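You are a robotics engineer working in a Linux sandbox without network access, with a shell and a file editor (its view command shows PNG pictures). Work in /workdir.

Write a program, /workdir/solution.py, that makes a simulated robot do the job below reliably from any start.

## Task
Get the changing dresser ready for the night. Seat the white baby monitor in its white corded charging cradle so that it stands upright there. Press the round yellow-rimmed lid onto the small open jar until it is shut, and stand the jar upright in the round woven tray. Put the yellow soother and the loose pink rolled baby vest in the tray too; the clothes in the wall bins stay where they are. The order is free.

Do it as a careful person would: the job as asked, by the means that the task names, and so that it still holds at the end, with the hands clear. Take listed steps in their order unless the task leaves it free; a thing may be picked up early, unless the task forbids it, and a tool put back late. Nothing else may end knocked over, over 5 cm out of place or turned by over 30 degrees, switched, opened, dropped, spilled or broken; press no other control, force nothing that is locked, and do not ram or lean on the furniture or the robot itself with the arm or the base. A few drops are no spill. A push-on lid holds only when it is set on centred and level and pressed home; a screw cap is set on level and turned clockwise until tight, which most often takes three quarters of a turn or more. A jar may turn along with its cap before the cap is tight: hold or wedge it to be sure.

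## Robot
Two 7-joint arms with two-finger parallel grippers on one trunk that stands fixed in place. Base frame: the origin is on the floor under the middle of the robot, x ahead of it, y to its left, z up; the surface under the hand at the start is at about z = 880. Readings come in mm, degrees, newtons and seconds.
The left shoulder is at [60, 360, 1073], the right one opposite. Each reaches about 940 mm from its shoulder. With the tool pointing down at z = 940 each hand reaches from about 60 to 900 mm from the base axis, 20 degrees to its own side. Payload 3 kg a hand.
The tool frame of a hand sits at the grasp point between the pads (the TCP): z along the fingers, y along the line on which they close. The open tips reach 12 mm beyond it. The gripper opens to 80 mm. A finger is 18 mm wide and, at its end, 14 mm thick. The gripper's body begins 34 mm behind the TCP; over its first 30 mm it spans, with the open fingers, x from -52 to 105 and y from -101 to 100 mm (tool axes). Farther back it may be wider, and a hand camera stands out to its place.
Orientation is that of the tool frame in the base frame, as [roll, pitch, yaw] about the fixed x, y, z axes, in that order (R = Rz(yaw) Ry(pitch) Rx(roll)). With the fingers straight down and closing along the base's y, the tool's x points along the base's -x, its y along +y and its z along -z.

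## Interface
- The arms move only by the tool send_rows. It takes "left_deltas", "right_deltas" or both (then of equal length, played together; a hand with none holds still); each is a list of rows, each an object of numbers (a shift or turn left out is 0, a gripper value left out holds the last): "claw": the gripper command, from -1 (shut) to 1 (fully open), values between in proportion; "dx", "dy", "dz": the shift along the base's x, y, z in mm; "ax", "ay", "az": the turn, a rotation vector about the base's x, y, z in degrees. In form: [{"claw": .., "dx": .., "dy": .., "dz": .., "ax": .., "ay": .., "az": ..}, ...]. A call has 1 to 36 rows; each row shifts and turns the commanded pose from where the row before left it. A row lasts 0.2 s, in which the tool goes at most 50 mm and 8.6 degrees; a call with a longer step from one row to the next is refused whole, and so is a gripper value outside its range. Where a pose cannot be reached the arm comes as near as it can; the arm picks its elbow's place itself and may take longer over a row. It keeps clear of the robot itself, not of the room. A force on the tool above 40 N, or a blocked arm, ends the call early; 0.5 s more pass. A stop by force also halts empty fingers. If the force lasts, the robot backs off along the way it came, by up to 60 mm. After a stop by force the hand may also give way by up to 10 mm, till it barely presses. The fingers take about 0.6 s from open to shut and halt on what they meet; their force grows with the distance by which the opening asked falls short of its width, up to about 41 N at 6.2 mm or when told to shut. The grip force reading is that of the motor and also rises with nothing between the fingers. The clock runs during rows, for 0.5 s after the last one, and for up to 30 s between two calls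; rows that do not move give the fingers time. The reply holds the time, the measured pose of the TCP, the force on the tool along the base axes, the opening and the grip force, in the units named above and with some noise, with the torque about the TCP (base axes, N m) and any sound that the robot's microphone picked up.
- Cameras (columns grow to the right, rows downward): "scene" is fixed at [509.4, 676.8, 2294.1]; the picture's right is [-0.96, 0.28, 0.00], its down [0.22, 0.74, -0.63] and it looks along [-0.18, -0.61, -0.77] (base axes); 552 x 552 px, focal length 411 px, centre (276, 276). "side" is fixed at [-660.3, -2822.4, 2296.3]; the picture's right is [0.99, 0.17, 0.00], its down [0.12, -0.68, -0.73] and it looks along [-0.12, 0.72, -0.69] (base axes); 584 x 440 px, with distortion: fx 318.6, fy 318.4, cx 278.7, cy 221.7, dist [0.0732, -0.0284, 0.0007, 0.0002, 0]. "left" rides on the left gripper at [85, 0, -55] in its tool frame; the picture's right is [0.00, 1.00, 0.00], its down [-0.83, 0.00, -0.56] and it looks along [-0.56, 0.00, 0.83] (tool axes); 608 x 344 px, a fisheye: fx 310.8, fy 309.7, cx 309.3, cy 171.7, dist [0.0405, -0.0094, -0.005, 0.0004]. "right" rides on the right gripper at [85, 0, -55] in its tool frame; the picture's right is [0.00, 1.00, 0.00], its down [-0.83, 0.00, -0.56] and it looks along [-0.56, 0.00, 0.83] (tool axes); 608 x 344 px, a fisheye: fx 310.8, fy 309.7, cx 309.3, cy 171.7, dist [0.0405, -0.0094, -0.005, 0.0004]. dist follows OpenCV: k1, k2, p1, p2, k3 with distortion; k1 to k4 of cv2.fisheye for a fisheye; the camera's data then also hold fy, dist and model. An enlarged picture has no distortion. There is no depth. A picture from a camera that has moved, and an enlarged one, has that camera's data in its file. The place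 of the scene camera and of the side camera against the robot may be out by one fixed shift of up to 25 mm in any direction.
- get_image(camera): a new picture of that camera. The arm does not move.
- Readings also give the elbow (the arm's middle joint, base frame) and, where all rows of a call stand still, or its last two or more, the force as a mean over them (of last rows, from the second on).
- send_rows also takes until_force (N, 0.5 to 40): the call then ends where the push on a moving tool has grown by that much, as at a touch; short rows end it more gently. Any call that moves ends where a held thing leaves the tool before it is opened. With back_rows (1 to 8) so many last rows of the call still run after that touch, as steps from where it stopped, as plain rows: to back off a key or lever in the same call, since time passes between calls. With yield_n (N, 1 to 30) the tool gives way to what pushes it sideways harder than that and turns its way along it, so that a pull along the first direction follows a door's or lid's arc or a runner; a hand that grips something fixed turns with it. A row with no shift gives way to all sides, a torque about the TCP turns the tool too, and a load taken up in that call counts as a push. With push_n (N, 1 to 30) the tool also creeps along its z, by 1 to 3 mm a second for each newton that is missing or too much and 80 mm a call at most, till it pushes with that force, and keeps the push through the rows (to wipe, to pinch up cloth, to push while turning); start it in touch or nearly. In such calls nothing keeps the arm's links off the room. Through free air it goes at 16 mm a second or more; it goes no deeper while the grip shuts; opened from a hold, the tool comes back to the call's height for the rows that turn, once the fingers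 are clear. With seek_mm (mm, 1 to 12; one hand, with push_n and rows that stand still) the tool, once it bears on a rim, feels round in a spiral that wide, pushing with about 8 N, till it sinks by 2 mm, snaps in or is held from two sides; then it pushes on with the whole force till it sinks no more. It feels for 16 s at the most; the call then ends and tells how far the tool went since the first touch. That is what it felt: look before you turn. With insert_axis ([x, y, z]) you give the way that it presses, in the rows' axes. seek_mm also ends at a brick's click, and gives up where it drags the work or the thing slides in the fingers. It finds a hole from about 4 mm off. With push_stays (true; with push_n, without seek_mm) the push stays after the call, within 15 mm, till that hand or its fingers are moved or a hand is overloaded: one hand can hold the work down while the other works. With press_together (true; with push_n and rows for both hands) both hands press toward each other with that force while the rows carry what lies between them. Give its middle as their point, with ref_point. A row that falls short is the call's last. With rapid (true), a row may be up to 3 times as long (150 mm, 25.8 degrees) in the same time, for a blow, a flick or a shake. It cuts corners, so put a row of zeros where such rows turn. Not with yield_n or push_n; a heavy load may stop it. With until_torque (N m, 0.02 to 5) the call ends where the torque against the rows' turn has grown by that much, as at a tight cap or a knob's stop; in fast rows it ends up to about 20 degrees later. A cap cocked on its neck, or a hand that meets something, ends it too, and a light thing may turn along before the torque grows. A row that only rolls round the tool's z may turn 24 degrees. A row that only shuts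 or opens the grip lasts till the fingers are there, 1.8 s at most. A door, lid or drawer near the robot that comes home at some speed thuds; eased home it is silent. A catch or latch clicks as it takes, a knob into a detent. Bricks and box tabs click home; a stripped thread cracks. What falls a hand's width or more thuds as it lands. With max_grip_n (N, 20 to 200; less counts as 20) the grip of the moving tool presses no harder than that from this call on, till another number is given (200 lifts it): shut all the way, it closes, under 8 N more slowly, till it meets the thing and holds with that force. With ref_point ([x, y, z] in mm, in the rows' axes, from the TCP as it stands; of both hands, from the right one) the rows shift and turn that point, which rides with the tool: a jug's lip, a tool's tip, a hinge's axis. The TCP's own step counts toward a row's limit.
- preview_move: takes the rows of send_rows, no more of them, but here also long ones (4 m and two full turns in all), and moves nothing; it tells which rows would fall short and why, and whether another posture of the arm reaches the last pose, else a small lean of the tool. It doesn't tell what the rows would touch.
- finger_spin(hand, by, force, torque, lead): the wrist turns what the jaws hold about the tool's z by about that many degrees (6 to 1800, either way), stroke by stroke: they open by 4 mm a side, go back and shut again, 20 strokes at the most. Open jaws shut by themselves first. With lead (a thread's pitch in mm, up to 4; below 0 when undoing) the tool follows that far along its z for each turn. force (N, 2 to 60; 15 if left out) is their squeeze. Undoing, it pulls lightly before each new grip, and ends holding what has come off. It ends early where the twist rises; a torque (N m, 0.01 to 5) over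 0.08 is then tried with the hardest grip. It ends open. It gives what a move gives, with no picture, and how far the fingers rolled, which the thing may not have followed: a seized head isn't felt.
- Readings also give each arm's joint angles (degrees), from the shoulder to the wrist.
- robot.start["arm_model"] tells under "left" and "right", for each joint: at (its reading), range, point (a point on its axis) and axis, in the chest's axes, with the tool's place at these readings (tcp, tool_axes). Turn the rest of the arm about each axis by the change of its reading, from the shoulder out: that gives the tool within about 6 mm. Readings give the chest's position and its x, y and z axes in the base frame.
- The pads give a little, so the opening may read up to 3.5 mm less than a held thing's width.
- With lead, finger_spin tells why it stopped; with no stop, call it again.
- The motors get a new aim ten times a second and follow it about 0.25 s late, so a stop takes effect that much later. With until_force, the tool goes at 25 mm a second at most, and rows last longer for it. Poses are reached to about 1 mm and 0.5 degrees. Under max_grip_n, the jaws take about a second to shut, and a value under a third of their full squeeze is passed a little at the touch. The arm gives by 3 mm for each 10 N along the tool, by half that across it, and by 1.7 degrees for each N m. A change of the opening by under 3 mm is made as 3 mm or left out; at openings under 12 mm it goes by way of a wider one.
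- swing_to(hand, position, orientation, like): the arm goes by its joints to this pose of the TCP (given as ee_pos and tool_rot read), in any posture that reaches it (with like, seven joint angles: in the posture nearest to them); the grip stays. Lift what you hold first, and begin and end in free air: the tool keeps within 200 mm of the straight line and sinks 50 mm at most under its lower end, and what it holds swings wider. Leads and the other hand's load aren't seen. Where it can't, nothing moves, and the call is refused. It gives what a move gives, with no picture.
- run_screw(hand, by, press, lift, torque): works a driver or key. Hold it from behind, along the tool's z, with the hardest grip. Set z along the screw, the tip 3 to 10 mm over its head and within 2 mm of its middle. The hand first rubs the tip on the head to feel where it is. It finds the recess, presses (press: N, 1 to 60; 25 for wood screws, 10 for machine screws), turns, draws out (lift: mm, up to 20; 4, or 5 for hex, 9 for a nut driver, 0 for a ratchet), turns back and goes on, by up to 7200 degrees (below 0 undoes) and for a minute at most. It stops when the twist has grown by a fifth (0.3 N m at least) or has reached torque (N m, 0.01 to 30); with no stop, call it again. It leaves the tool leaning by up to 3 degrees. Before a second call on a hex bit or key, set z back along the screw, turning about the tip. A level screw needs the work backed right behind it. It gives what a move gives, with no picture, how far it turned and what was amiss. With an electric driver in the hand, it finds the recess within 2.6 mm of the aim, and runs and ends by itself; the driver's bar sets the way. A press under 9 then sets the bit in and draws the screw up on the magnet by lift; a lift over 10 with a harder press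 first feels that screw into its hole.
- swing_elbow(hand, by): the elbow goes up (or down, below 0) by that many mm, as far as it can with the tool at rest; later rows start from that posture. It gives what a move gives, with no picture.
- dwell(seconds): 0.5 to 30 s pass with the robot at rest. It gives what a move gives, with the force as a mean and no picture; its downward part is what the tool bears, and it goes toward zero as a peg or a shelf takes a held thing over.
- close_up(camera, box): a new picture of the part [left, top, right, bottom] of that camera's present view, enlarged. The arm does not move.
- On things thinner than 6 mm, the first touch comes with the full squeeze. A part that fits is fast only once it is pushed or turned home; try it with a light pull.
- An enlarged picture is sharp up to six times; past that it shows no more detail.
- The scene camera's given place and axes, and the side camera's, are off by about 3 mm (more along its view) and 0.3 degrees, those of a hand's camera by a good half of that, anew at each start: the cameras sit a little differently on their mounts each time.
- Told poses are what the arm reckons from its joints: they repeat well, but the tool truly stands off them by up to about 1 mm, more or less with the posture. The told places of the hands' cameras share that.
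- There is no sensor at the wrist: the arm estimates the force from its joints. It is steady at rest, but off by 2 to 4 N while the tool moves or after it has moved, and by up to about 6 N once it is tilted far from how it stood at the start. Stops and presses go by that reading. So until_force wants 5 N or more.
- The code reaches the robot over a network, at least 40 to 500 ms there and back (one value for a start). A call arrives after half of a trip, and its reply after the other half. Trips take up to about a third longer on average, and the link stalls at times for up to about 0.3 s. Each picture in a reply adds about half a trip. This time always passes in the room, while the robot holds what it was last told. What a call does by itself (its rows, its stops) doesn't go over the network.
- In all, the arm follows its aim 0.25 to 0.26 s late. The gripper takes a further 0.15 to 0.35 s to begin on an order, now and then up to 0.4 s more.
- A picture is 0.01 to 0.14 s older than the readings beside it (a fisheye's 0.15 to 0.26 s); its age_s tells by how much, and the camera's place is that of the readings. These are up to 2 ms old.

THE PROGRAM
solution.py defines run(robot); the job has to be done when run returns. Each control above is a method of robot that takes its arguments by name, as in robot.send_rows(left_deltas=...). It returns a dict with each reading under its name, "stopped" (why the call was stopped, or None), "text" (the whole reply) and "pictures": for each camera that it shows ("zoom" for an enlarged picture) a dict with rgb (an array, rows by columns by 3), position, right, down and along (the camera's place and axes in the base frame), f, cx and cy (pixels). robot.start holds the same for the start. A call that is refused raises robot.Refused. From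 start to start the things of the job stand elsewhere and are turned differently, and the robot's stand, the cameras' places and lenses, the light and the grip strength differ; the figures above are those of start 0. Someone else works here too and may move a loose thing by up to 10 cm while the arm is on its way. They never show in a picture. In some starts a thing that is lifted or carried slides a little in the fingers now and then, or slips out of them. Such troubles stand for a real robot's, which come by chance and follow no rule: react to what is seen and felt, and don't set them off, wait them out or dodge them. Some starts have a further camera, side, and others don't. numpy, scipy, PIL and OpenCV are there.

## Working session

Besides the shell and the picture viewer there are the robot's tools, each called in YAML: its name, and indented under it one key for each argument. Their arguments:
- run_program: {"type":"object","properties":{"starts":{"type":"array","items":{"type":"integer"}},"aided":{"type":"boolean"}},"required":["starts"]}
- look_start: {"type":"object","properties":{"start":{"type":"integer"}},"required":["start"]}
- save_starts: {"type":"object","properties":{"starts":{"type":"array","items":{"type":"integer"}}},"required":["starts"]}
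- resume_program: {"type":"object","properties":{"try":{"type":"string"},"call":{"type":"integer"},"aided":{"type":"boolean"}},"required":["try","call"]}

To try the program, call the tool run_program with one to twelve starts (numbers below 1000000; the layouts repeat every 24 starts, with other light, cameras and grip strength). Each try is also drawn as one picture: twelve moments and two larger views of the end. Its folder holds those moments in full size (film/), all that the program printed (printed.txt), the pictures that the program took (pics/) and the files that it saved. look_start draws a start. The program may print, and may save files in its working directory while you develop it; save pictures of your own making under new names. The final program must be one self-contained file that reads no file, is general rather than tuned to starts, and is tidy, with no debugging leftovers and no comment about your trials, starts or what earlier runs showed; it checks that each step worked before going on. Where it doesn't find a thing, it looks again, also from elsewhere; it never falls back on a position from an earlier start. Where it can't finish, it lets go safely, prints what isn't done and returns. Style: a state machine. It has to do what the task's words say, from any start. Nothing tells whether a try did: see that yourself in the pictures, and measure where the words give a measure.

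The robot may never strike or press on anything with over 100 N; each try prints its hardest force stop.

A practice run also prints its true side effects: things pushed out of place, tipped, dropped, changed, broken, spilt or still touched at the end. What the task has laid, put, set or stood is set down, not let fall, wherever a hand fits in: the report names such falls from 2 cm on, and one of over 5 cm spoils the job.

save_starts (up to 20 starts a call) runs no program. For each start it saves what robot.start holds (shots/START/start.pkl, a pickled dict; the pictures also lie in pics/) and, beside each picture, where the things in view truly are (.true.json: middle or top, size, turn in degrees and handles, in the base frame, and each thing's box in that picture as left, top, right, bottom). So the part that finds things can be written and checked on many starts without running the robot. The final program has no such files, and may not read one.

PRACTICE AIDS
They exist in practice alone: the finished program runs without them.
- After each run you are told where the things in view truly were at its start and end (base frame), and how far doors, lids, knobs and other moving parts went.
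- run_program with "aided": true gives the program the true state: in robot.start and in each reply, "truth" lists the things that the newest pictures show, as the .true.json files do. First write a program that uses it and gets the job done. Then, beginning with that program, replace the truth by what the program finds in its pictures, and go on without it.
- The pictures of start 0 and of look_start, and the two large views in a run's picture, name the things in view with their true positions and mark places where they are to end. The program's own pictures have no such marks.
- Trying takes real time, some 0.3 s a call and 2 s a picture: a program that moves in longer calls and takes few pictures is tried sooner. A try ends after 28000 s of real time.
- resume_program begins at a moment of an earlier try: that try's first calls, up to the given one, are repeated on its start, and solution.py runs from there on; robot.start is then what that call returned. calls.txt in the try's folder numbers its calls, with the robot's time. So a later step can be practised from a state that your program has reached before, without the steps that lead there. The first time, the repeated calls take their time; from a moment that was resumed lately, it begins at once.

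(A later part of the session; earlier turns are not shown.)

```bash
cd /workdir; wc -l src/*.py; cat src/a_head.py src/b_things.py
```

```text
  126 src/a_head.py
  138 src/b_things.py
  259 src/c_vision.py
   92 src/d_body.py
  221 src/e_scene.py
  158 src/f_hand.py
  214 src/g_plan.py
  405 src/h_job.py
 1613 total
"""Get the changing dresser ready for the night.

The hand cameras find the things by colour and fit their known shapes to the pictures.  A planner
picks the hand, the grip and the way that keep clear of everything, and a state machine works
through the jobs, looking again before and after every step.  Units: mm, degrees, newtons.
"""
import copy
import itertools
from collections import Counter, namedtuple
from enum import Enum, auto
from functools import cached_property

import cv2
import numpy as np
from numpy.lib.stride_tricks import sliding_window_view
from scipy.spatial.transform import Rotation

TABLE = 880.0
HANDS = ("left", "right")
UP = np.array([0.0, 0.0, 1.0])


# ---------------------------------------------------------------------------------- geometry

def frame(position=(0, 0, 0), yaw=0.0, pitch=0.0, roll=0.0):
    pose = np.eye(4)
    pose[:3, :3] = Rotation.from_euler("xyz", [roll, pitch, yaw], degrees=True).as_matrix()
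    pose[:3, 3] = position
    return pose


def apply(pose, points):
    """Points of a frame (or of a stack of frames) in the parent's axes."""
    points = np.asarray(points, float)
    shift = pose[..., :3, 3] if points.ndim == 1 else pose[..., None, :3, 3]
    return points @ np.swapaxes(pose[..., :3, :3], -1, -2) + shift


def inverse(pose):
    return np.linalg.inv(pose)


def shifted(pose, by):
    return frame(by) @ pose


def turned(pose, rotation, about):
    """The pose turned by a rotation vector about a point."""
    turn = np.eye(4)
    turn[:3, :3] = Rotation.from_rotvec(rotation, degrees=True).as_matrix()
    turn[:3, 3] = about - turn[:3, :3] @ about
    return turn @ pose


def angle_between(a, b):
    return np.degrees(np.arccos(np.clip(a @ b / np.linalg.norm(a) / np.linalg.norm(b), -1, 1)))


def heading(pose):
    """Yaw of a frame whose y axis is about level."""
    return np.degrees(np.arctan2(-pose[..., 0, 1], pose[..., 1, 1]))


def wrapped(angle):
    return (angle + 180) % 360 - 180


def lathe(profile, x=0.0, y=0.0, sides=48):
    """Vertices of a body of revolution from its (radius, height) pairs."""
    around = np.linspace(0, 2 * np.pi, sides, endpoint=False)
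    return np.array([(x + r * np.cos(a), y + r * np.sin(a), z) for r, z in profile for a in around])


def block(low, high, radius=0.0):
    """Vertices of a box with rounded edges."""
    low, high = np.array(low, float), np.array(high, float)
    ways = np.array([w for w in itertools.product((0, 1, 2), repeat=3) if max(w) == 2], float)
    ways /= np.linalg.norm(ways, axis=1, keepdims=True)
    corners = np.array(list(itertools.product((-1, 1), repeat=3)))[:, None]
    points = (low + high) / 2 + corners * ((high - low) / 2 - radius + radius * ways)
    return np.unique(points.reshape(-1, 3).round(3), axis=0)


def shell(low, high, spacing):
    """Points spread over the faces of a box."""
    axes = [np.linspace(a, b, int(np.ceil(abs(b - a) / spacing)) + 1) for a, b in zip(low, high)]
    grid = np.array(list(itertools.product(*axes)))
    return grid[((grid == low) | (grid == high)).any(axis=1)]


def tool_pose(stance):
    """Tool poses from stances (x, y, z, yaw, tilt): with tilt the fingers swing forward from down."""
    stance = np.asarray(stance, float)
    yaw, tilt = np.radians(stance[..., 3]), np.radians(stance[..., 4])
    ahead = np.stack([np.cos(yaw), np.sin(yaw), 0 * yaw], axis=-1)
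    cos, sin = np.cos(tilt)[..., None], np.sin(tilt)[..., None]
    pose = np.zeros(stance.shape[:-1] + (4, 4))
    pose[..., :3, 0] = -cos * ahead - sin * UP
    pose[..., :3, 1] = np.cross(UP, ahead)
    pose[..., :3, 2] = sin * ahead - cos * UP
    pose[..., :3, 3] = stance[..., :3]
    pose[..., 3, 3] = 1
    return pose


def stance_of(pose, near_yaw=0.0):
    tilt = np.degrees(np.arctan2(-pose[2, 0], -pose[2, 2]))
    return np.r_[pose[:3, 3], near_yaw + wrapped(heading(pose) - near_yaw), tilt]


def raised(stance, by):
    return stance + np.array([0, 0, by, 0, 0])


def sampled(stances, step, turn):
    """Stances along a chain of straight legs, at most `step` mm and `turn` degrees apart."""
    legs = []
    for start, end in zip(stances, stances[1:]):
        count = max(np.linalg.norm((end - start)[:3]) / step, np.linalg.norm((end - start)[3:]) / turn, 1)
        legs.append(np.linspace(start, end, int(np.ceil(count)) + 1)[1:])
    return legs


def backed(stance, by):
    """The stance drawn back along the fingers."""
    return stance - by * tool_pose(stance)[..., :3, 2] @ np.eye(3, 5)

# ------------------------------------------------------------------------- the things and the room

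# A convex piece of a thing as a camera sees it; a patch has a colour but no outline to fit.
# It shows only where the direction to the camera, times `facing`, is more than `least`.
Part = namedtuple("Part", "points colour patch facing least", defaults=(False, UP, -2.0))
# A box to keep `pad` away from; `rounded` makes it a cylinder and `wall` a hollow one.
Solid = namedtuple("Solid", "low high pad rounded wall", defaults=(False, 0.0))
# A way to hold a thing, in its own frame: grasp point, width, and the hand's yaws and tilts.
Grip = namedtuple("Grip", "point width yaws tilts cost", defaults=(0.0,))
# Ways a thing comes to rest, as (pitch, roll, step of the yaws that look different).
Rest = namedtuple("Rest", "pitch roll step")

ANY_YAW = tuple(range(0, 360, 15))
TRAY_FLOOR = 6.0
TRAY_INNER = 135.0
SEAT = np.array([0.0, 0.0, 28.0])
LID_HOME = 43.0
LID_ON_RIM = 47.0


class Kind:
    """What a thing looks like, what room it takes and how it is held.  Its origin is under it."""

    def __init__(self, parts, solids, rests, grips=(), squeeze=30, rough=1.2, upright=False, soft=False, leg=130):
        self.parts, self.solids, self.rests = parts, solids, rests
        self.grips, self.squeeze, self.rough = grips, squeeze, rough
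        self.upright, self.soft = upright, soft
        self.leg = leg      # how far it is carried from one look to the next
        self.points = np.vstack([part.points for part in parts] + [np.zeros(3)])
        body = parts[0].points
        self.middle = (body.min(axis=0) + body.max(axis=0)) / 2
        self.round = rests[0].step == 360

    def resting(self, rest, x, y, yaw, floor):
        """The pose with the thing's middle over (x, y) and its lowest point on the floor."""
        pose = frame(yaw=yaw) @ frame(pitch=rest.pitch, roll=rest.roll)
        middle = apply(pose, self.middle)
        return shifted(pose, (x - middle[0], y - middle[1], floor - self.lowest(pose)))

    @cached_property
    def skin(self):
        """Points spread over the thing, to tell what it would touch."""
        points = []
        for solid in self.solids:
            (x, y, _), radius = np.add(solid.low, solid.high) / 2, (solid.high[0] - solid.low[0]) / 2
            rings = [(radius, z) for z in np.linspace(solid.low[2], solid.high[2], 3)]
            points.append(lathe(rings, x, y, 12) if solid.rounded else shell(solid.low, solid.high, 24))
        return np.vstack(points)

    def parts_shown(self, pose, camera):
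        local = apply(inverse(pose), camera)
        sights = [local - part.points.mean(axis=0) for part in self.parts]
        return [part for part, sight in zip(self.parts, sights)
                if sight @ part.facing > part.least * np.linalg.norm(sight)]

    def lowest(self, pose):
        return apply(pose, self.points)[:, 2].min()


def cylinder(radius, bottom, top, pad, x=0.0, y=0.0, wall=0.0):
    return Solid((x - radius, y - radius, bottom), (x + radius, y + radius, top), pad, True, wall)


def lid_parts(z):
    return [Part(lathe([(34.8, z), (34.8, z + 7.5), (33.0, z + 9.5)]), "yellow"),
            Part(lathe([(25.0, z + 8.0)]), "label", least=0.25)]


JAR_BODY = Part(lathe([(30.0, 0), (31.0, 2), (31.0, 44), (31.6, 45), (31.6, 49)]), "pale")
LID_GRIP = Grip((0, 0, 13.3), 71, ANY_YAW, (0,))
JAR_GRIP = Grip((0, 0, 30), 62, ANY_YAW, (0, 15, -15))
KINDS = {
    "cradle": Kind(
        [Part(block((-50, -60, 4), (50, 60, 28), 7), "pale"),
         Part(block((36, -39, 24), (50, 39, 60), 4), "pale"),
         Part(block((-51, -12, 11), (-50, 12, 19)), "green", True, (-1, 0, 0), 0.2)],
        [Solid((-50, -60, 0), (50, 60, 28), 4), Solid((36, -39, 28), (50, 39, 60), 3)],
        [Rest(0, 0, 20)]),
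    "tray": Kind(
        [Part(lathe([(150, 0), (151, 24), (149, 48)]), "wicker")],
        [cylinder(153, 0, 48, 4, wall=153 - TRAY_INNER)],
        [Rest(0, 0, 360)], rough=4),
    "jar": Kind(
        [JAR_BODY, Part(lathe([(14, 42)], sides=12), "green", True, least=0.5)],
        [cylinder(32, 0, 49, 6)],
        [Rest(0, 0, 360), Rest(90, 0, 30)],
        [JAR_GRIP, Grip((0, 0, 38), 63, ANY_YAW, (30, 45), 1.0)], upright=True),
    "lid": Kind(
        lid_parts(0),
        [cylinder(36, 0, 10, 4)],
        [Rest(0, 0, 360), Rest(180, 0, 360)],
        [LID_GRIP, Grip((0, 0, -3.8), 71, ANY_YAW, (180,))], squeeze=35, upright=True),
    "shut jar": Kind(
        [JAR_BODY] + lid_parts(LID_HOME),
        [cylinder(32, 0, 43, 6), cylinder(36, 43, 53, 6)],
        [Rest(0, 0, 360), Rest(85, 0, 30)],
        [JAR_GRIP, Grip((0, 0, 47), 71, ANY_YAW, (30, 42), 1.5)], upright=True),
    "monitor": Kind(
        [Part(block((-17, -33, 0), (17, 33, 112), 10), "pale"),
         Part(lathe([(4.7, 112), (4.7, 142)], y=-19.5, sides=12), "blue", least=-0.1)],
        [Solid((-17, -33, 0), (17, 33, 106), 10), cylinder(5, 106, 142, 10, y=-19.5)],
        [Rest(0, 0, 30), Rest(90, 0, 30), Rest(-90, 0, 30), Rest(0, 90, 30), Rest(0, -90, 30)],
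        [Grip((0, 8, 96), 34, (-90,), (30, 22, 40)), Grip((0, 8, 96), 34, (90,), (-30, -22, -40), 0.8),
         Grip((0, 0, 97), 66, (0,), (45,), 2.0), Grip((0, 0, 97), 66, (180,), (45,), 2.0)],
        squeeze=35, upright=True, leg=50),
    "soother": Kind(
        [Part(block((-18, -25, 0), (18, 25, 3.6), 1.5), "yellow"),
         Part(lathe([(4.5, 4), (4.5, 16)], sides=12), "teat", True, least=0),
         Part(lathe([(4.5, 15), (7.5, 19), (8, 23), (7, 27), (3.5, 31)], sides=12), "teat", True, least=0)],
        [Solid((-18, -25, 0), (18, 25, 4), 4), cylinder(8.5, 4, 31, 5)],
        [Rest(0, 0, 30), Rest(113, 0, 30)],
        [Grip((0, 0, 21), 16, ANY_YAW, (0, 15, 30, -15)),
         Grip((-6, 0, 22), 16, (0,), (90, 100), 1.0), Grip((-6, 0, 22), 16, (180,), (-90, -100), 1.0)], squeeze=20),
    "vest": Kind(
        [Part(block((-34, -24, 0), (34, 24, 45), 17), "pink")],
        [Solid((-33, -23, 0), (33, 23, 45), 4)],
        [Rest(0, 0, 30)],
        [Grip((0, 0, 24), 48, (0, 180), (0, 15, 30, -15))], squeeze=20, rough=2.5, soft=True),
}

TRAY_WALL = [apply(frame(yaw=yaw), block((TRAY_INNER, -30, 0), (151, 30, 48))) for yaw in range(0, 360, 22)]

# The furniture in the cradle's frame: x to the wall, y to the left, z up from the dresser's top.
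TOP_LOW, TOP_HIGH = np.array([-420.0, -790.0]), np.array([135.0, 145.0])
FURNITURE = [
    Solid((140, -2000, -880), (400, 2000, 1600), 15),       # wall
    Solid((125, 45, 70), (140, 135, 168), 8),               # socket
    Solid((95, 62, 0), (140, 118, 148), 8),                 # plug and cord
    Solid((-3, -960, 260), (140, -28, 410), 15),            # wall bins
    Solid((-20, 5, 405), (140, 40, 485), 15),               # shelf bracket
    Solid((-65, -1180, 480), (140, 115, 800), 20),          # shelf with its toys
    Solid((-220, -1300, 800), (140, 300, 1600), 20),        # wall cupboards
    Solid((-380, -1200, 0), (-130, -795, 60), 15),          # nappies and wipes
    Solid((-130, -1200, 0), (140, -880, 160), 15),          # wipes warmer
    Solid((-360, 520, 50), (140, 1500, 1100), 20),          # hanging clothes
]
```

```bash
cd /workdir; cat src/c_vision.py src/d_body.py
```

```text
# ------------------------------------------------------------------------------------ vision

WOOD = np.array([0.23, -0.41])     # log(red / green) and log(blue / green) of the dresser's top
SEED_COLOURS = ("pale", "blue", "green", "yellow", "pink", "wicker")
# Shares from 0 to 1: of the thing's colours, its outline, itself in view, all in all, and of its small marks.
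Sighting = namedtuple("Sighting", "pose fill edge seen score mark", defaults=(0.0,))
# Masks of a picture: what is covered, and where a pale thing wouldn't stand out either.
Blind = namedtuple("Blind", "covered murky")


def ramp(value, low, high):
    return np.clip((value - low) / (high - low), 0, 1)


class Picture:
    """One picture of a hand camera: its lens and how far each pixel has each colour."""

    def __init__(self, data, wood):
        self.rgb = np.asarray(data["rgb"])
        self.position = np.asarray(data["position"], float)
        self.axes = np.array([data["right"], data["down"], data["along"]], float)
        self.focal = np.array([data["f"], data.get("fy", data["f"])], float)
        self.centre = np.array([data["cx"], data["cy"]], float)
        self.fisheye = np.r_[np.asarray(data["dist"])[::-1], 1.0] if data.get("model") == "fisheye" else None
        self.size = np.array(self.rgb.shape[1::-1])
        self.wood = wood

    def project(self, points):
        local = (np.asarray(points, float) - self.position) @ self.axes.T
        if self.fisheye is None:
            return self.centre + self.focal * local[..., :2] / np.maximum(local[..., 2:], 1.0)
        off = np.linalg.norm(local[..., :2], axis=-1, keepdims=True) + 1e-9
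        angle = np.minimum(np.arctan2(off, local[..., 2:]), 1.6)
        return self.centre + self.focal * local[..., :2] / off * angle * np.polyval(self.fisheye, angle ** 2)

    def on_level(self, pixel, z):
        """The point at height z that a pixel shows, or None above the horizon."""
        flat = (np.asarray(pixel, float) - self.centre) / self.focal
        if self.fisheye is None:
            ray = np.r_[flat, 1.0] @ self.axes
        else:
            angle = bent = np.linalg.norm(flat) + 1e-9
            for _ in range(8):
                angle = bent / np.polyval(self.fisheye, angle ** 2)
            ray = np.r_[flat / bent * np.sin(angle), np.cos(angle)] @ self.axes
        reach = (z - self.position[2]) / min(ray[2], -1e-9)
        return self.position + ray * reach if ray[2] < -0.1 and reach > 0 else None

    def pixels_per_mm(self, point):
        return self.focal[0] / np.linalg.norm(point - self.position)

    def shows_well(self, kind, pose):
        """False from too close by, and at so low an angle that glare washes the colours out."""
        distance = np.linalg.norm(apply(pose, kind.middle) - self.position)
        return 0.65 * np.ptp(kind.points[:, 1]) < distance < max(2.3 * (self.position[2] - TABLE), 220)

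    def contains(self, pixels, margin=0):
        return ((pixels >= margin) & (pixels <= self.size - 1 - margin)).all(axis=-1)

    @cached_property
    def smooth(self):
        return cv2.GaussianBlur(self.rgb.astype(np.float32), (0, 0), 0.8) + 4

    @cached_property
    def shades(self):
        """Hue and, with less weight, brightness: what changes at an edge."""
        bright = self.smooth.mean(axis=2, keepdims=True)
        return np.dstack([self.smooth[..., [0, 2]] / bright, 0.35 * np.log(bright)])

    @cached_property
    def colours(self):
        """Shares from 0 to 1, judged against the wood so that light and colour cast drop out."""
        smooth = self.smooth
        chroma = np.log(smooth[..., [0, 2]] / smooth[..., [1]])
        sample = chroma[::4, ::4].reshape(-1, 2)
        for radius in (0.12, 0.08, 0.06):
            near = sample[np.linalg.norm(sample - self.wood, axis=1) < radius]
            if len(near) > 0.15 * len(sample):
                self.wood = np.clip(np.median(near, axis=0), WOOD - 0.08, WOOD + 0.08)
        red, blue = np.moveaxis(chroma - self.wood.astype(np.float32), -1, 0)
        cool, rosy = 0.88 * blue - 0.47 * red, 0.47 * blue + 0.88 * red
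        pink = ramp(rosy, 0.06, 0.14) * ramp(cool, -0.25, -0.1)
        green = ramp(-rosy, 0.07, 0.17) * ramp(-red, 0.12, 0.22)
        yellow = ramp(0.12 * np.minimum(cool + 0.25, 0) - rosy, 0.05, 0.13) * ramp(cool, 0.08, -0.04) * (1 - green)
        pale = np.maximum(ramp(cool, 0.03, 0.13) * (1 - pink), green)
        wicker = ramp(-cool, 0.06, 0.2) * ramp(rosy, -0.2, -0.1)
        dark = ramp(smooth[..., 0] / np.median(smooth[::4, ::4, 0]), 0.75, 0.4) * (1 - wicker)
        return {"pink": pink, "dark": dark, "green": green, "yellow": yellow, "pale": pale,
                "label": np.minimum(1 - yellow, ramp(np.maximum(cool, -2 * red), 0.05, 0.2)),
                "blue": ramp(cool, 0.38, 0.48),
                "teat": ramp(rosy, -0.28, -0.16),
                "wicker": cv2.morphologyEx(wicker, cv2.MORPH_CLOSE, np.ones((5, 5), np.uint8))}

    def outline(self, points):
        """Points along the silhouette of a convex body, a few pixels apart."""
        rays = points - self.position
        sight = rays.mean(axis=0) / np.linalg.norm(rays.mean(axis=0))
        across = np.cross(sight, self.axes[1])
        across /= np.linalg.norm(across)
        plane = rays @ np.array([across, np.cross(sight, across)]).T / np.maximum(rays @ sight, 1.0)[:, None]
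        hull = cv2.convexHull((1000 * plane).astype(np.float32), returnPoints=False).ravel()
        hull = np.r_[hull, hull[0]]
        run = np.r_[0, np.cumsum(np.linalg.norm(np.diff(plane[hull], axis=0), axis=1))]
        steps = np.linspace(0, run[-1], int(np.clip(run[-1] * self.focal[0] / 3, 16, 140)), endpoint=False)
        return np.column_stack([np.interp(steps, run, points[hull, i]) for i in range(3)])

    def area(self, points):
        """Pixels that a convex body takes, those outside the picture too."""
        return max(cv2.contourArea(cv2.convexHull(self.project(points).astype(np.float32))), 1.0)

    def paint(self, canvas, points, value=1):
        """Fill the silhouette of a convex body on a canvas of the picture's size."""
        if ((points - self.position) @ self.axes[2]).max() > 0:
            pixels = np.clip(self.project(self.outline(points)), -5000, 5000)
            cv2.fillPoly(canvas, [np.round(pixels * 8).astype(np.int32)], value, shift=3)

    def mask_of(self, bodies, grow=0):
        canvas = np.zeros(self.rgb.shape[:2], np.uint8)
        for points in bodies:
            self.paint(canvas, points)
        return cv2.dilate(canvas, np.ones((2 * grow + 1, 2 * grow + 1), np.uint8))


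def sample(image, pixels):
    pixels = pixels.astype(np.float32)
    return cv2.remap(image, pixels[..., 0], pixels[..., 1], cv2.INTER_LINEAR, borderMode=cv2.BORDER_REPLICATE)


def either_side(profiles, window):
    """Means of the samples just before and just after each place along the profiles."""
    means = sliding_window_view(profiles, window, axis=1).mean(axis=-1)
    return means[:, :-window - 1], means[:, window + 1:]


def inside_polygon(pixels, polygon):
    sides = np.roll(polygon, -1, axis=0) - polygon
    offset = pixels[:, None] - polygon
    cross = sides[:, 0] * offset[..., 1] - sides[:, 1] * offset[..., 0]
    return (cross > 0).all(axis=1) | (cross < 0).all(axis=1)


def find_edges(picture, kind, pose, blind, reach):
    """Search across the expected outline, `reach` mm each way, for where the colour ends.

    Returns the visible outline points, their normals and the pixel offsets (NaN without an edge).
    """
    parts = kind.parts_shown(pose, picture.position)
    outlines = [picture.outline(apply(pose, part.points)) for part in parts]
    polygons = [picture.project(points) for points in outlines]
    scale = picture.pixels_per_mm(apply(pose, kind.middle))
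    window = int(np.clip(1.25 * kind.rough * scale, 2, 5 * kind.rough))
    span = int(np.clip(reach * scale, 2, 45))
    steps = np.arange(-span - window, span + window + 1)
    found = [(np.zeros((0, 3)), np.zeros((0, 2)), np.zeros(0))]
    for index, (part, points, pixels) in enumerate(zip(parts, outlines, polygons)):
        if part.patch:
            continue
        hidden = blind.murky if part.colour == "pale" else blind.covered
        tangents = np.roll(pixels, -1, axis=0) - np.roll(pixels, 1, axis=0)
        normals = tangents[:, ::-1] * (1, -1) / (np.linalg.norm(tangents, axis=1, keepdims=True) + 1e-9)
        normals *= np.sign(np.sum(normals * (pixels - pixels.mean(axis=0))))
        keep = picture.contains(pixels, window + 1) & (sample(hidden, (pixels + window * normals)[None])[0] == 0)
        for other, polygon in enumerate(polygons):
            if other > index or (other < index and parts[other].colour == part.colour):
                keep &= ~inside_polygon(pixels + normals, polygon)
        if not keep.any():
            continue
        points, pixels, normals = points[keep], pixels[keep], normals[keep]
        line = pixels[:, None] + steps[:, None] * normals[:, None]
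        inside, outside = either_side(sample(picture.colours[part.colour], line), window)
        shades = sample(picture.shades, line)
        contrast = np.linalg.norm(np.subtract(*either_side(shades, window)), axis=2)
        drop = np.maximum(inside - outside, (part.colour != "wicker") * 0.9 * inside * contrast / (contrast + 0.1))
        blocked = (sample(hidden, line) > 0) | ~picture.contains(line)
        drop[sliding_window_view(blocked, 2 * window + 1, axis=1).any(axis=2)] = 0
        places = steps[window:-window]
        rows, best = np.arange(len(points)), np.argmax(drop - 0.3 * np.abs(places) / span, axis=1)
        view = shades[rows[:, None], best[:, None] + np.arange(2 * window + 1)]
        view -= view[:, -1:]
        level = (view * view[:, :1]).sum(axis=2) / ((view[:, :1] ** 2).sum(axis=2) + 1e-6)
        offsets = places[best] - window - 0.5 + np.clip(level, 0, 1).sum(axis=1)
        found.append((points, normals, np.where(drop[rows, best] > 0.35, offsets, np.nan)))
    return tuple(np.concatenate(column) for column in zip(*found))


def freedoms_on_table(kind, pose):
    """Ways a pose may change, as rows of (shift, turn), each scaled by how far it is likely to."""
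    ways = [(30, 0, 0, 0, 0, 0), (0, 30, 0, 0, 0, 0)]
    if not (kind.round and abs(pose[2, 2]) > 0.99):
        ways.append((0, 0, 0, 0, 0, 20))
    return np.array(ways, float)


def fit(picture, kind, pose, blind, freedoms=None):
    """Move a pose within its freedoms till the thing's outline lies on the picture's edges."""
    freedoms = freedoms_on_table(kind, pose) if freedoms is None else freedoms
    total = np.zeros(len(freedoms))
    for reach in kind.rough * np.array([12, 8, 6, 4, 2.5, 1.7, 1.7]):
        points, normals, offsets = find_edges(picture, kind, pose, blind, reach)
        hit = ~np.isnan(offsets)
        if hit.sum() < 6:
            break
        points, normals, offsets = points[hit], normals[hit], offsets[hit]
        middle = apply(pose, kind.middle)
        speeds = freedoms[:, None, :3] + np.cross(np.radians(freedoms[:, None, 3:]), points - middle)
        slopes = ((picture.project(points + 1e-3 * speeds) - picture.project(points)) * normals).sum(axis=2).T / 1e-3
        spread, step = max(0.35 * reach * picture.pixels_per_mm(middle), 0.8), np.zeros(len(freedoms))
        for _ in range(3):
            weights = 1 / (1 + ((offsets - slopes @ step) / spread) ** 2) ** 2 / (3 * spread) ** 2
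            step = np.linalg.solve(slopes.T @ (weights[:, None] * slopes) + np.eye(len(freedoms)),
                                   slopes.T @ (weights * offsets) - total)
        total += step
        change = step @ freedoms
        pose = shifted(turned(pose, change[3:], middle), change[:3])
    return judge(picture, kind, pose, blind)


def judge(picture, kind, pose, blind):
    """How well a pose explains the picture: colours inside, edges around, and the share in view."""
    labels, parts = np.zeros_like(blind.covered), kind.parts_shown(pose, picture.position)
    for index, part in enumerate(parts):
        picture.paint(labels, apply(pose, part.points), index + 1)
    left, top, width, height = cv2.boundingRect(labels)
    box = np.s_[top:top + height, left:left + width]
    shares = []
    for index, part in enumerate(parts):
        hidden = blind.murky if part.colour == "pale" else blind.covered
        shares.append(picture.colours[part.colour][box][(labels[box] == index + 1) & (hidden[box] == 0)])
    shown = sum(map(len, shares))
    if shown < 20:
        return Sighting(pose, 0.0, 0.0, 0.0, 0.0)
    fill = np.concatenate(shares).mean()
    marks = [share.mean() for share in shares[1:] if len(share) > 3]
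    offsets = find_edges(picture, kind, pose, blind, 2.5 * kind.rough)[2]
    slack = max(1.2, kind.rough * picture.pixels_per_mm(apply(pose, kind.middle)))
    edge = np.nan_to_num(1 / (1 + (offsets / slack) ** 4)).sum() / (len(offsets) + 2)
    seen = max(shown / picture.area(apply(pose, kind.points)),
               *(0.3 * len(share) / picture.area(apply(pose, part.points)) * (not part.patch)
                 for part, share in zip(parts, shares)))
    score = fill ** 2 * (0.3 + 0.7 * edge) * (0.5 + 0.5 * min(marks + [0.6]) / 0.6)
    return Sighting(pose, fill, edge, min(seen, 1.0), score, max(marks, default=0.0))


def blobs(picture, part, region):
    """Middles of the patches of a part's colour that are large enough to be it, largest first."""
    mask = ((picture.colours[part.colour] > 0.8) & region).astype(np.uint8)
    if part.patch:
        mask = cv2.morphologyEx(mask, cv2.MORPH_CLOSE, np.ones((5, 5), np.uint8))
    mask = cv2.morphologyEx(mask, cv2.MORPH_OPEN, np.ones((3, 3), np.uint8))
    contours = cv2.findContours(mask, cv2.RETR_EXTERNAL, cv2.CHAIN_APPROX_SIMPLE)[0]
    face = np.prod(np.sort(np.ptp(part.points, axis=0))[1:])
    for contour in sorted(contours, key=cv2.contourArea, reverse=True)[:6]:
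        moments, area = cv2.moments(cv2.convexHull(contour)), cv2.contourArea(contour)
        if area > 8:
            pixel = np.array([moments["m10"], moments["m01"]]) / moments["m00"]
            point = picture.on_level(pixel, TABLE + part.points[:, 2].mean())
            if point is not None and area > 0.12 * face * picture.pixels_per_mm(point) ** 2:
                yield pixel


# ------------------------------------------------------------------------------ the robot's body

def finger_boxes(opening):
    """Both fingers as boxes in the tool frame: the pads first, then what carries them."""
    boxes = [((-9, 0, -8), (9, 16, 12)), ((-11, 10, -34), (11, 27, -8))]
    return [(np.multiply(low, side) + shift, np.multiply(high, side) + shift)
            for low, high in boxes
            for side, shift in (((1, 1, 1), (0, opening / 2, 0)), ((1, -1, 1), (0, -opening / 2, 0)))]


MOST_TWIST = 75.0       # of the upper arm; past it the shoulder tends to wind up
HAND_BOXES = [((-20, -102, -65), (20, 102, -34)), ((-32, -102, -100), (32, 102, -65)),
              ((-52, -20, -82), (-30, 20, -43)), ((25, -13, -95), (80, 13, -68))]
CAMERA_CORNERS = [(x, y, z) for x, z in ((107, -72), (97, -52), (77, -62), (87, -83)) for y in (-13, 13)]
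# Balls (x, y, z, radius) that cover the hand and the last link, in the tool frame.
HAND_BALLS = np.vstack(
    [np.c_[points, np.zeros(len(points))]
     for points in [shell(low, high, 26) for low, high in HAND_BOXES] + [np.array(CAMERA_CORNERS)]]
    + [[(0, 0, z, 47) for z in (-130, -170, -210, -245)], [(0, 55, -142, 36)]])


# The right arm while it is parked, as the left one has to keep clear of it: its column and its hand.
PARKING = np.array([250.0, 470.0, 1230.0, 0.0, 0.0])
PARKED_ARM = [cylinder(110, 700, 1190, 15, 60, -360), Solid((-150, -575, 1215), (300, -365, 1600), 15)]


def pads(opening):
    """The dark finger pads as a thing to fit, in the tool frame."""
    points = np.vstack([block((-9.5, 1, -4.2), (8.7, 9.4, 10)),
                        lathe([(10, 0.7)], -0.4, 2.9, 12)[:, (0, 2, 1)]]) + (0, opening / 2, 0)
    return Kind([Part(points * (1, side, 1), "dark") for side in (1, -1)], [], [Rest(0, 0, 30)], rough=0.5)


def hand_balls(opening):
    points = np.vstack([shell(low, high, 20) for low, high in finger_boxes(opening)])
    return np.vstack([np.c_[points, np.zeros(len(points))], HAND_BALLS])


class Arm:
    """Kinematics of one arm, for many postures at once."""

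    def __init__(self, model, chest):
        self.rest = np.array(model["at"], float)
        self.low, self.high = np.array(model["range"], float).T
        self.points = apply(chest, model["point"])
        self.axes = np.array(model["axis"]) @ chest[:3, :3].T
        self.crosses = np.cross(np.eye(3), self.axes[:, None])
        self.tool = frame(model["tcp"])
        self.tool[:3, :3] = np.array(model["tool_axes"]).T
        self.tool = chest @ self.tool

    def forward(self, joints):
        """The joints' places and axes and the tool's pose."""
        pose, points, axes = np.tile(np.eye(4), (len(joints), 1, 1)), [], []
        for angle, point, axis, cross in zip(np.radians(joints - self.rest).T, self.points, self.axes, self.crosses):
            points.append(apply(pose, point))
            axes.append(pose[:, :3, :3] @ axis)
            step = np.tile(np.eye(4), (len(joints), 1, 1))
            step[:, :3, :3] += np.sin(angle)[:, None, None] * cross + (1 - np.cos(angle))[:, None, None] * cross @ cross
            step[:, :3, 3] = point - step[:, :3, :3] @ point
            pose = pose @ step
        return np.stack(points, axis=1), np.stack(axes, axis=1), pose @ self.tool

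    def follow(self, joints, start, ends, steps=8):
        """Joints after going straight from a stance to each of many, and whether each gets there."""
        joints = np.broadcast_to(joints, (len(ends), 7)).astype(float)
        for share in np.r_[np.repeat(np.linspace(0, 1, steps + 1)[1:], 2), 1, 1, 1]:
            goal = tool_pose(start + share * (ends - start))
            points, axes, tool = self.forward(joints)
            turn = Rotation.from_matrix(goal[:, :3, :3] @ tool[:, :3, :3].transpose(0, 2, 1)).as_rotvec()
            error = np.hstack([(goal - tool)[:, :3, 3] / 300, turn])
            jacobian = np.concatenate([np.cross(axes, tool[:, None, :3, 3] - points) / 300, axes], axis=2)
            for _ in range(2):
                normal = jacobian.transpose(0, 2, 1) @ jacobian + 0.004 * np.eye(6)
                change = np.clip(np.degrees(jacobian @ np.linalg.solve(normal, error[..., None]))[..., 0], -25, 25)
                jacobian[(joints + change < self.low + 3) | (joints + change > self.high - 3)] = 0
            joints = np.clip(joints + change, self.low + 3, self.high - 3)
        return joints, np.linalg.norm(error, axis=1) < 0.006

    def balls(self, joints):
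        """Balls that cover the forearm and the wrist."""
        points = self.forward(joints)[0]
        shares = np.linspace(0, 1, 6)[:, None]
        return points[:, None, 3] + shares * (points[:, None, 4] - points[:, None, 3]), np.full(6, 68.0)

    def strain(self, joints):
        """Grows as joints come near their ends, the wrist comes straight or the upper arm twists."""
        room = np.minimum(joints - self.low, self.high - joints)
        return ((ramp(room, 22, 0) ** 2).sum(axis=1) + 2 * ramp(joints[:, 5], 22, -5)
                + ramp(np.abs(joints[:, 2]), 35, MOST_TWIST))
```

```bash
cd /workdir; cat src/e_scene.py src/f_hand.py
```

```text
# -------------------------------------------------------------------------- what stands where

SURE = 0.5      # least score of a sighting that counts
PLAIN = 0.75    # score of a sighting that needs no second thought
FALLEN = 0.8    # a search trusts the sighting of a fallen thing by this much less


def distance_to(solid, points):
    """Signed distance from points, given in the solid's frame."""
    low, high = np.array(solid.low, float), np.array(solid.high, float)
    offset, half = points - (low + high) / 2, (high - low) / 2
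    gaps = np.abs(offset) - half
    if solid.rounded:
        radial = np.hypot(offset[..., 0], offset[..., 1]) - half[0]
        gaps = np.stack([np.maximum(radial, -radial - solid.wall) if solid.wall else radial, gaps[..., 2]], axis=-1)
    return np.linalg.norm(np.maximum(gaps, 0), axis=-1) + np.minimum(gaps.max(axis=-1), 0)


def spare_from(solid, points, radii):
    return (distance_to(solid, points) - radii).min(axis=-1) - solid.pad


def confirms(sighting):
    """Where a thing is expected, a good outline makes up for colours lost to shade or glare."""
    return sighting.score > SURE and sighting.edge > 0.5 or sighting.edge > 0.64 and sighting.fill > 0.4


class Scene:
    """The poses of the things, kept up to date from the pictures."""

    def __init__(self):
        self.names = ["cradle", "tray", "monitor", "jar", "lid", "soother", "vest"]
        self.poses = {}
        self.doubt = {}
        self.anchor = None              # where the cradle has been seen more than once
        self.lost = set(self.names)     # to be searched for
        self.unseen = set()             # expected at their poses, but not yet seen there

    @property
    def room(self):
        """The furniture's frame: where the cradle stands, or stood before it was pushed."""
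        return self.anchor if self.anchor is not None or "cradle" in self.lost else self.poses["cradle"]

    def middle(self, name):
        return apply(self.poses[name], KINDS[name].middle)

    def local(self, name, point):
        return apply(inverse(self.poses[name]), point)

    def has_fallen(self, name):
        return KINDS[name].upright and self.poses[name][2, 2] < 0.9

    def on_top(self, point, margin=0.0):
        if self.room is None:
            return 150 < point[0] < 1100 and -900 < point[1] < 600
        local = apply(inverse(self.room), point)[:2]
        return bool(np.all(local > TOP_LOW + margin) and np.all(local < TOP_HIGH - margin))

    def floor_at(self, name, point):
        """The height of what would carry a thing at this place."""
        def near(other, radius):
            return other in self.poses and other != name and np.hypot(*self.local(other, point)[:2]) < radius

        if name == "lid" and near("jar", 32):
            return self.poses["jar"][2, 3] + LID_ON_RIM
        if name != "cradle" and near("tray", TRAY_INNER):
            return TABLE + TRAY_FLOOR
        return TABLE + SEAT[2] * (name != "tray" and near("cradle", 50))

    def clearance(self, points, radii=0.0, without=()):
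        """Room to spare, over the last axis of points, from the furniture and the things."""
        placed = [(self.poses[name], KINDS[name].solids) for name in self.poses if name not in without]
        if self.room is not None:
            placed.append((self.room, FURNITURE))
        spare = np.full(points.shape[:-2], 100.0)
        for pose, solids in placed:
            local = apply(inverse(pose), points)
            low, high = local.reshape(-1, 3).min(axis=0), local.reshape(-1, 3).max(axis=0)
            for solid in solids:
                if np.all(low < np.add(solid.high, 130)) and np.all(high > np.subtract(solid.low, 130)):
                    spare = np.minimum(spare, spare_from(solid, local, radii))
        return spare

    def observe(self, picture, covered, held=None):
        """Follow the things that should be in this picture and search it for those that are lost."""
        names = [name for name in self.names if name != held]
        for name in names:
            if name not in self.lost:
                self.track(picture, name, self.blind(picture, covered, name, held))
        for _ in range(2):
            found = [self.search(picture, name, self.blind(picture, covered, name, held))
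                     for name in names if name in self.lost]
            if not any(found):
                break

    def blind(self, picture, covered, name, held):
        """What hides a thing in this picture, and which backdrops are as pale as the pale things."""
        covered, murky = covered.copy(), np.zeros_like(covered)
        if self.room is not None:
            murky = 1 - self.top_mask(picture)
        far = np.linalg.norm(self.middle(name) - picture.position) if name not in self.lost else np.inf
        for other in set(self.poses) - self.lost - {name, held, "tray"}:
            kind = KINDS[other]
            mask = picture.mask_of([apply(self.poses[other], part.points) for part in kind.parts], grow=2)
            if np.linalg.norm(self.middle(other) - picture.position) < far:
                covered |= mask
            elif kind.parts[0].colour == "pale":
                murky |= mask
        if not {name, "tray"} & self.lost and name not in ("tray", held):
            pieces = apply(self.poses["tray"], TRAY_WALL)
            covered |= picture.mask_of(pieces[np.linalg.norm(pieces.mean(axis=1) - picture.position, axis=1) < far])
        return Blind(covered, murky | covered)

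    def top_mask(self, picture):
        """The pixels that show the dresser's top, or something in front of it."""
        (x0, y0), (x1, y1) = TOP_LOW + 4, TOP_HIGH - 4
        corners = apply(self.room, [(x0, y0, 0), (x1, y0, 0), (x1, y1, 0), (x0, y1, 0)])
        rim = np.vstack([np.linspace(a, b, 60) for a, b in zip(corners, np.roll(corners, -1, axis=0))])
        mask = np.zeros(picture.rgb.shape[:2], np.uint8)
        return cv2.fillPoly(mask, [np.clip(picture.project(rim), -5000, 5000).round().astype(np.int32)], 1)

    def track(self, picture, name, blind):
        kind, pose = KINDS[name], self.poses[name]
        expected = judge(picture, kind, pose, blind)
        if expected.seen < 0.2 or not picture.shows_well(kind, pose):
            return
        sighting = fit(picture, kind, pose, blind)
        if confirms(sighting) and sighting.seen > 0.2:
            if name == "monitor":       # only its aerial tells its front from its back
                other_way = judge(picture, kind, sighting.pose @ frame(yaw=180), blind)
                if other_way.mark > sighting.mark + 0.25:
                    sighting, self.doubt[name] = other_way, np.inf
            self.note(picture, name, sighting)
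        elif expected.seen > 0.6 or expected.fill < 0.3:
            self.lost.add(name)

    def track_held(self, picture, covered, name, tool, pose):
        """The pose in the tool frame of a thing that may have slid or swung between the fingers."""
        kind, (x, y, z, tcp) = KINDS[name], tool[:3].T
        freedoms = np.array([[*6 * x, 0, 0, 0], [*3 * y, 0, 0, 0], [*6 * z, 0, 0, 0], [0, 0, 0, *5 * y]])
        self.poses[name] = tool @ pose
        blind = self.blind(picture, covered, name, None)
        best = fit(picture, kind, tool @ pose, blind, freedoms)
        if best.seen < 0.15:
            return pose
        if best.score < PLAIN and not (kind.soft and best.fill > PLAIN):
            guesses = [judge(picture, kind, shifted(turned(tool @ pose, swing * y, tcp), across * x + along * z), blind)
                       for across in range(-36, 37, 12) for along in range(-12, 37, 12) for swing in range(-45, 46, 15)]
            others = [fit(picture, kind, guess.pose, blind, freedoms)
                      for guess in sorted(guesses, key=lambda s: s.score * np.sqrt(s.seen))[-8:]]
            best = max([best] + [s for s in others if s.seen > 0.25 and s.score > max(best.score, SURE) + 0.1],
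                       key=lambda s: s.score)
        if confirms(best):
            self.unseen.discard(name)
            return inverse(tool) @ best.pose
        if not kind.soft:
            self.unseen.add(name)
        return pose

    def search(self, picture, name, blind):
        """Try the thing on every patch of its colours, in every way that it can lie."""
        kind, guesses = KINDS[name], []
        rests = kind.rests if name in self.poses else kind.rests[:1]
        floors = {TABLE, TABLE + TRAY_FLOOR, TABLE + SEAT[2]}
        if "jar" in self.poses:
            floors.add(self.floor_at(name, self.middle("jar")))
        for part in {part.colour: part for part in kind.parts[::-1] if part.colour in SEED_COLOURS}.values():
            centre = part.points.mean(axis=0)
            for pixel in blobs(picture, part, (blind.murky if part.colour == "pale" else blind.covered) == 0):
                tries = []
                for rest, floor in itertools.product(rests, floors):
                    for yaw in range(0, 360, rest.step):
                        pose = kind.resting(rest, 0, 0, yaw, floor)
                        point = picture.on_level(pixel, apply(pose, centre)[2])
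                        if point is not None:
                            pose = shifted(pose, point - apply(pose, centre))
                            middle = apply(pose, kind.middle)
                            if self.on_top(middle, -10) and self.floor_at(name, middle) == floor:
                                tries.append(judge(picture, kind, pose, blind))
                guesses += sorted(tries, key=lambda s: s.score * s.seen, reverse=True)[:3]
        poses = [guess.pose for guess in sorted(guesses, key=lambda s: s.score * s.seen, reverse=True)[:8]]
        if name in self.poses:
            poses.append(self.poses[name])
        sightings = [fit(picture, kind, pose, blind) for pose in poses]
        sightings = [s if s.pose[2, 2] > 0.99 else s._replace(score=FALLEN * s.score) for s in sightings]
        sightings = [s for s in sightings if s.score > SURE and s.seen > 0.5 and picture.shows_well(kind, s.pose)]
        if sightings:
            self.note(picture, name, max(sightings, key=lambda s: s.score * np.sqrt(s.seen)))
        return bool(sightings)

    def note(self, picture, name, sighting):
        """Take a sighting over, unless an earlier one from a better place says about the same."""
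        middle = apply(sighting.pose, KINDS[name].middle)
        doubt = 0.008 * np.sum((middle - picture.position) ** 2) / (picture.position[2] - TABLE) / sighting.seen ** 1.5
        moved = name in self.lost or np.linalg.norm(middle - self.middle(name)) > 3 + 1.5 * doubt
        if moved or doubt < 1.4 * self.doubt[name]:
            self.poses[name], self.doubt[name] = sighting.pose, doubt
        if name == "cradle" and not moved and np.abs(apply(self.room - self.poses[name], 150 * np.eye(3))).max() < 15:
            self.anchor = self.poses[name]
        self.lost.discard(name)
        self.unseen.discard(name)

    def put(self, name, pose, down):
        """Expect a thing that is let go at this pose to settle on what is under it."""
        kind, axis = KINDS[name], pose[:3, :3] @ down
        middle = apply(pose, kind.middle)
        pose = turned(pose, np.degrees(np.cross(axis, -UP)), middle)
        self.poses[name] = shifted(pose, (self.floor_at(name, middle) - kind.lowest(pose)) * UP)
        self.doubt[name] = 5.0
        self.lost.discard(name)
        self.unseen.add(name)

    def join(self):
        """From now on the jar and its lid are one thing."""
        self.names = [name for name in self.names if name not in ("jar", "lid")] + ["shut jar"]
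        self.poses["shut jar"], self.doubt["shut jar"] = self.poses.pop("jar"), 5.0
        self.poses.pop("lid")
        self.lost -= {"jar", "lid"}
        self.unseen = self.unseen - {"jar", "lid"} | {"shut jar"}


# ---------------------------------------------------------------------------------- the hands

OPEN = 80.0
# What a hand holds: its pose in the tool frame, its axis that is to point down, and its width.
Load = namedtuple("Load", "name pose down width")


class Setback(Exception):
    """A step didn't go as it should."""


def row_of(change):
    return dict(zip(("dx", "dy", "dz", "ax", "ay", "az"), change.round(3).tolist()))


class Hand:
    """One arm with its gripper and camera."""

    def __init__(self, robot, side):
        self.robot, self.side, self.reading = robot, side, robot.start
        chest = frame(robot.start["chest position"])
        chest[:3, :3] = np.array(robot.start["chest axes"]).T
        self.arm = Arm(robot.start["arm_model"][side], chest)
        self.outward = 1 if side == "left" else -1
        self.yaw = 0.0
        self.wood = WOOD
        self.camera_error = None
        self.load = None
        self.parked = False
        self.snapped = False
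        self.failures = []

    def read(self, name):
        return np.array(self.reading[f"{self.side}_{name}"], float)

    @property
    def pose(self):
        return frame(self.read("ee_pos"), *self.read("tool_rot")[::-1])

    @property
    def stance(self):
        return stance_of(self.pose, self.yaw)

    @property
    def joints(self):
        return self.read("joint angles")

    @property
    def opening(self):
        return float(self.read("gripper_width"))

    @property
    def underside(self):
        """The height of the load's lowest point."""
        return KINDS[self.load.name].lowest(self.pose @ self.load.pose)

    def send(self, rows, **options):
        self.reading = self.robot.send_rows(**{f"{self.side}_deltas": rows}, **options)
        self.snapped |= "snap" in self.reading["text"]
        return self.reading["stopped"]

    def rows(self, stances, step, turn):
        """The rows that lead through the stances, with a halt at each, and the yaw after each row."""
        pose, rows = self.pose, []
        for leg in sampled([self.stance] + list(stances), step, turn):
            for stance in np.vstack([leg, leg[-1]]):
                goal = tool_pose(stance)
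                spin = Rotation.from_matrix(goal[:3, :3] @ pose[:3, :3].T).as_rotvec(degrees=True)
                rows.append((row_of(np.r_[goal[:3, 3] - pose[:3, 3], spin]), stance[3]))
                pose = goal
        return rows + rows[-1:]

    def can_follow(self, stances):
        rows = [row for row, _ in self.rows(stances, 150, 30)]
        return "fall short" not in self.robot.preview_move(**{f"{self.side}_deltas": rows[:36]})["text"]

    def move(self, *stances, step=45.0, touch=None, opening=None):
        """Go straight through the stances.  True if all the way, False after a touch of `touch` N."""
        self.parked = False
        rows = self.rows(stances, step, 7.5 if self.load is None else 6.0)
        if opening is not None:
            rows[0][0]["claw"] = 2 * opening / OPEN - 1
        for first in range(0, len(rows), 36):
            batch, yaws = zip(*rows[first:first + 36])
            stopped = self.send(list(batch), **({"until_force": touch} if touch else {}))
            self.yaw = min(yaws, key=lambda yaw: abs(wrapped(yaw - heading(self.pose))))
            if self.load and not self.holds():
                raise Setback(f"the {self.load.name} slipped from the fingers")
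            if stopped and touch:
                return False
            if stopped:
                raise Setback(stopped)
        return True

    def glide(self, shift=(0, 0, 0), turn=(0, 0, 0)):
        """Shift and turn the tool in the base's axes, to where no stance leads."""
        stopped = self.send([row_of(np.r_[shift, turn] / 20)] * 20 + [row_of(np.zeros(6))] * 2)
        if stopped:
            raise Setback(stopped)

    def settle(self, stance, within):
        """Make up for what the last move left over."""
        for _ in range(3):
            if np.linalg.norm((self.stance - stance)[:3]) < within:
                return
            self.move(stance)
        if np.linalg.norm((self.stance - stance)[:3]) > 4:
            raise Setback("the hand doesn't get where it should")

    def ease(self):
        """Bring the elbow back up, in free air, so that the shoulder doesn't wind up from move to move."""
        try:
            if abs(self.joints[2]) > 90:
                self.reading = self.robot.swing_to(hand=self.side, position=self.read("ee_pos").tolist(),
                                                   orientation=self.read("tool_rot").tolist(),
                                                   like=self.arm.rest.tolist())
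            if 20 < abs(self.joints[2]) <= 90:
                self.reading = self.robot.swing_elbow(hand=self.side, by=200)
        except self.robot.Refused:
            pass

    def holds(self):
        return self.opening > 0.5 * self.load.width and self.read("finger_force") > 4

    def shut(self, force):
        self.send([{"claw": -1}], max_grip_n=force)
        for _ in range(5):
            before = self.opening
            self.send([{"claw": -1}] * 2)
            if abs(self.opening - before) < 0.5:
                break

    def open(self, opening):
        self.load = None
        for _ in range(3):
            self.send([{"claw": 2 * opening / OPEN - 1}] * 2)
            if abs(self.opening - opening) < 3.5:
                break

    def picture(self, data=None):
        """A picture from where the camera truly sits, and the mask of the fingers in it."""
        data = data or self.robot.get_image(camera=self.side)["pictures"][self.side]
        picture = Picture(data, self.wood)
        if self.camera_error is None and self.opening > OPEN - 2:
            self.calibrate(picture)
        if self.camera_error is not None:
            picture.position = picture.position - self.pose[:3, :3] @ self.camera_error
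        fingers = [apply(self.pose, block(np.minimum(a, b), np.maximum(a, b))) for a, b in finger_boxes(self.opening)]
        return picture, picture.mask_of(fingers, grow=2)

    def calibrate(self, picture):
        """The finger pads seem shifted by as much as the camera sits off its told place."""
        clear = np.zeros(picture.rgb.shape[:2], np.uint8)
        sighting = fit(picture, pads(self.opening), self.pose, Blind(clear, clear), 10 * np.eye(3, 6))
        if sighting.score > 0.55:
            self.camera_error = (inverse(self.pose) @ sighting.pose)[:3, 3]
```

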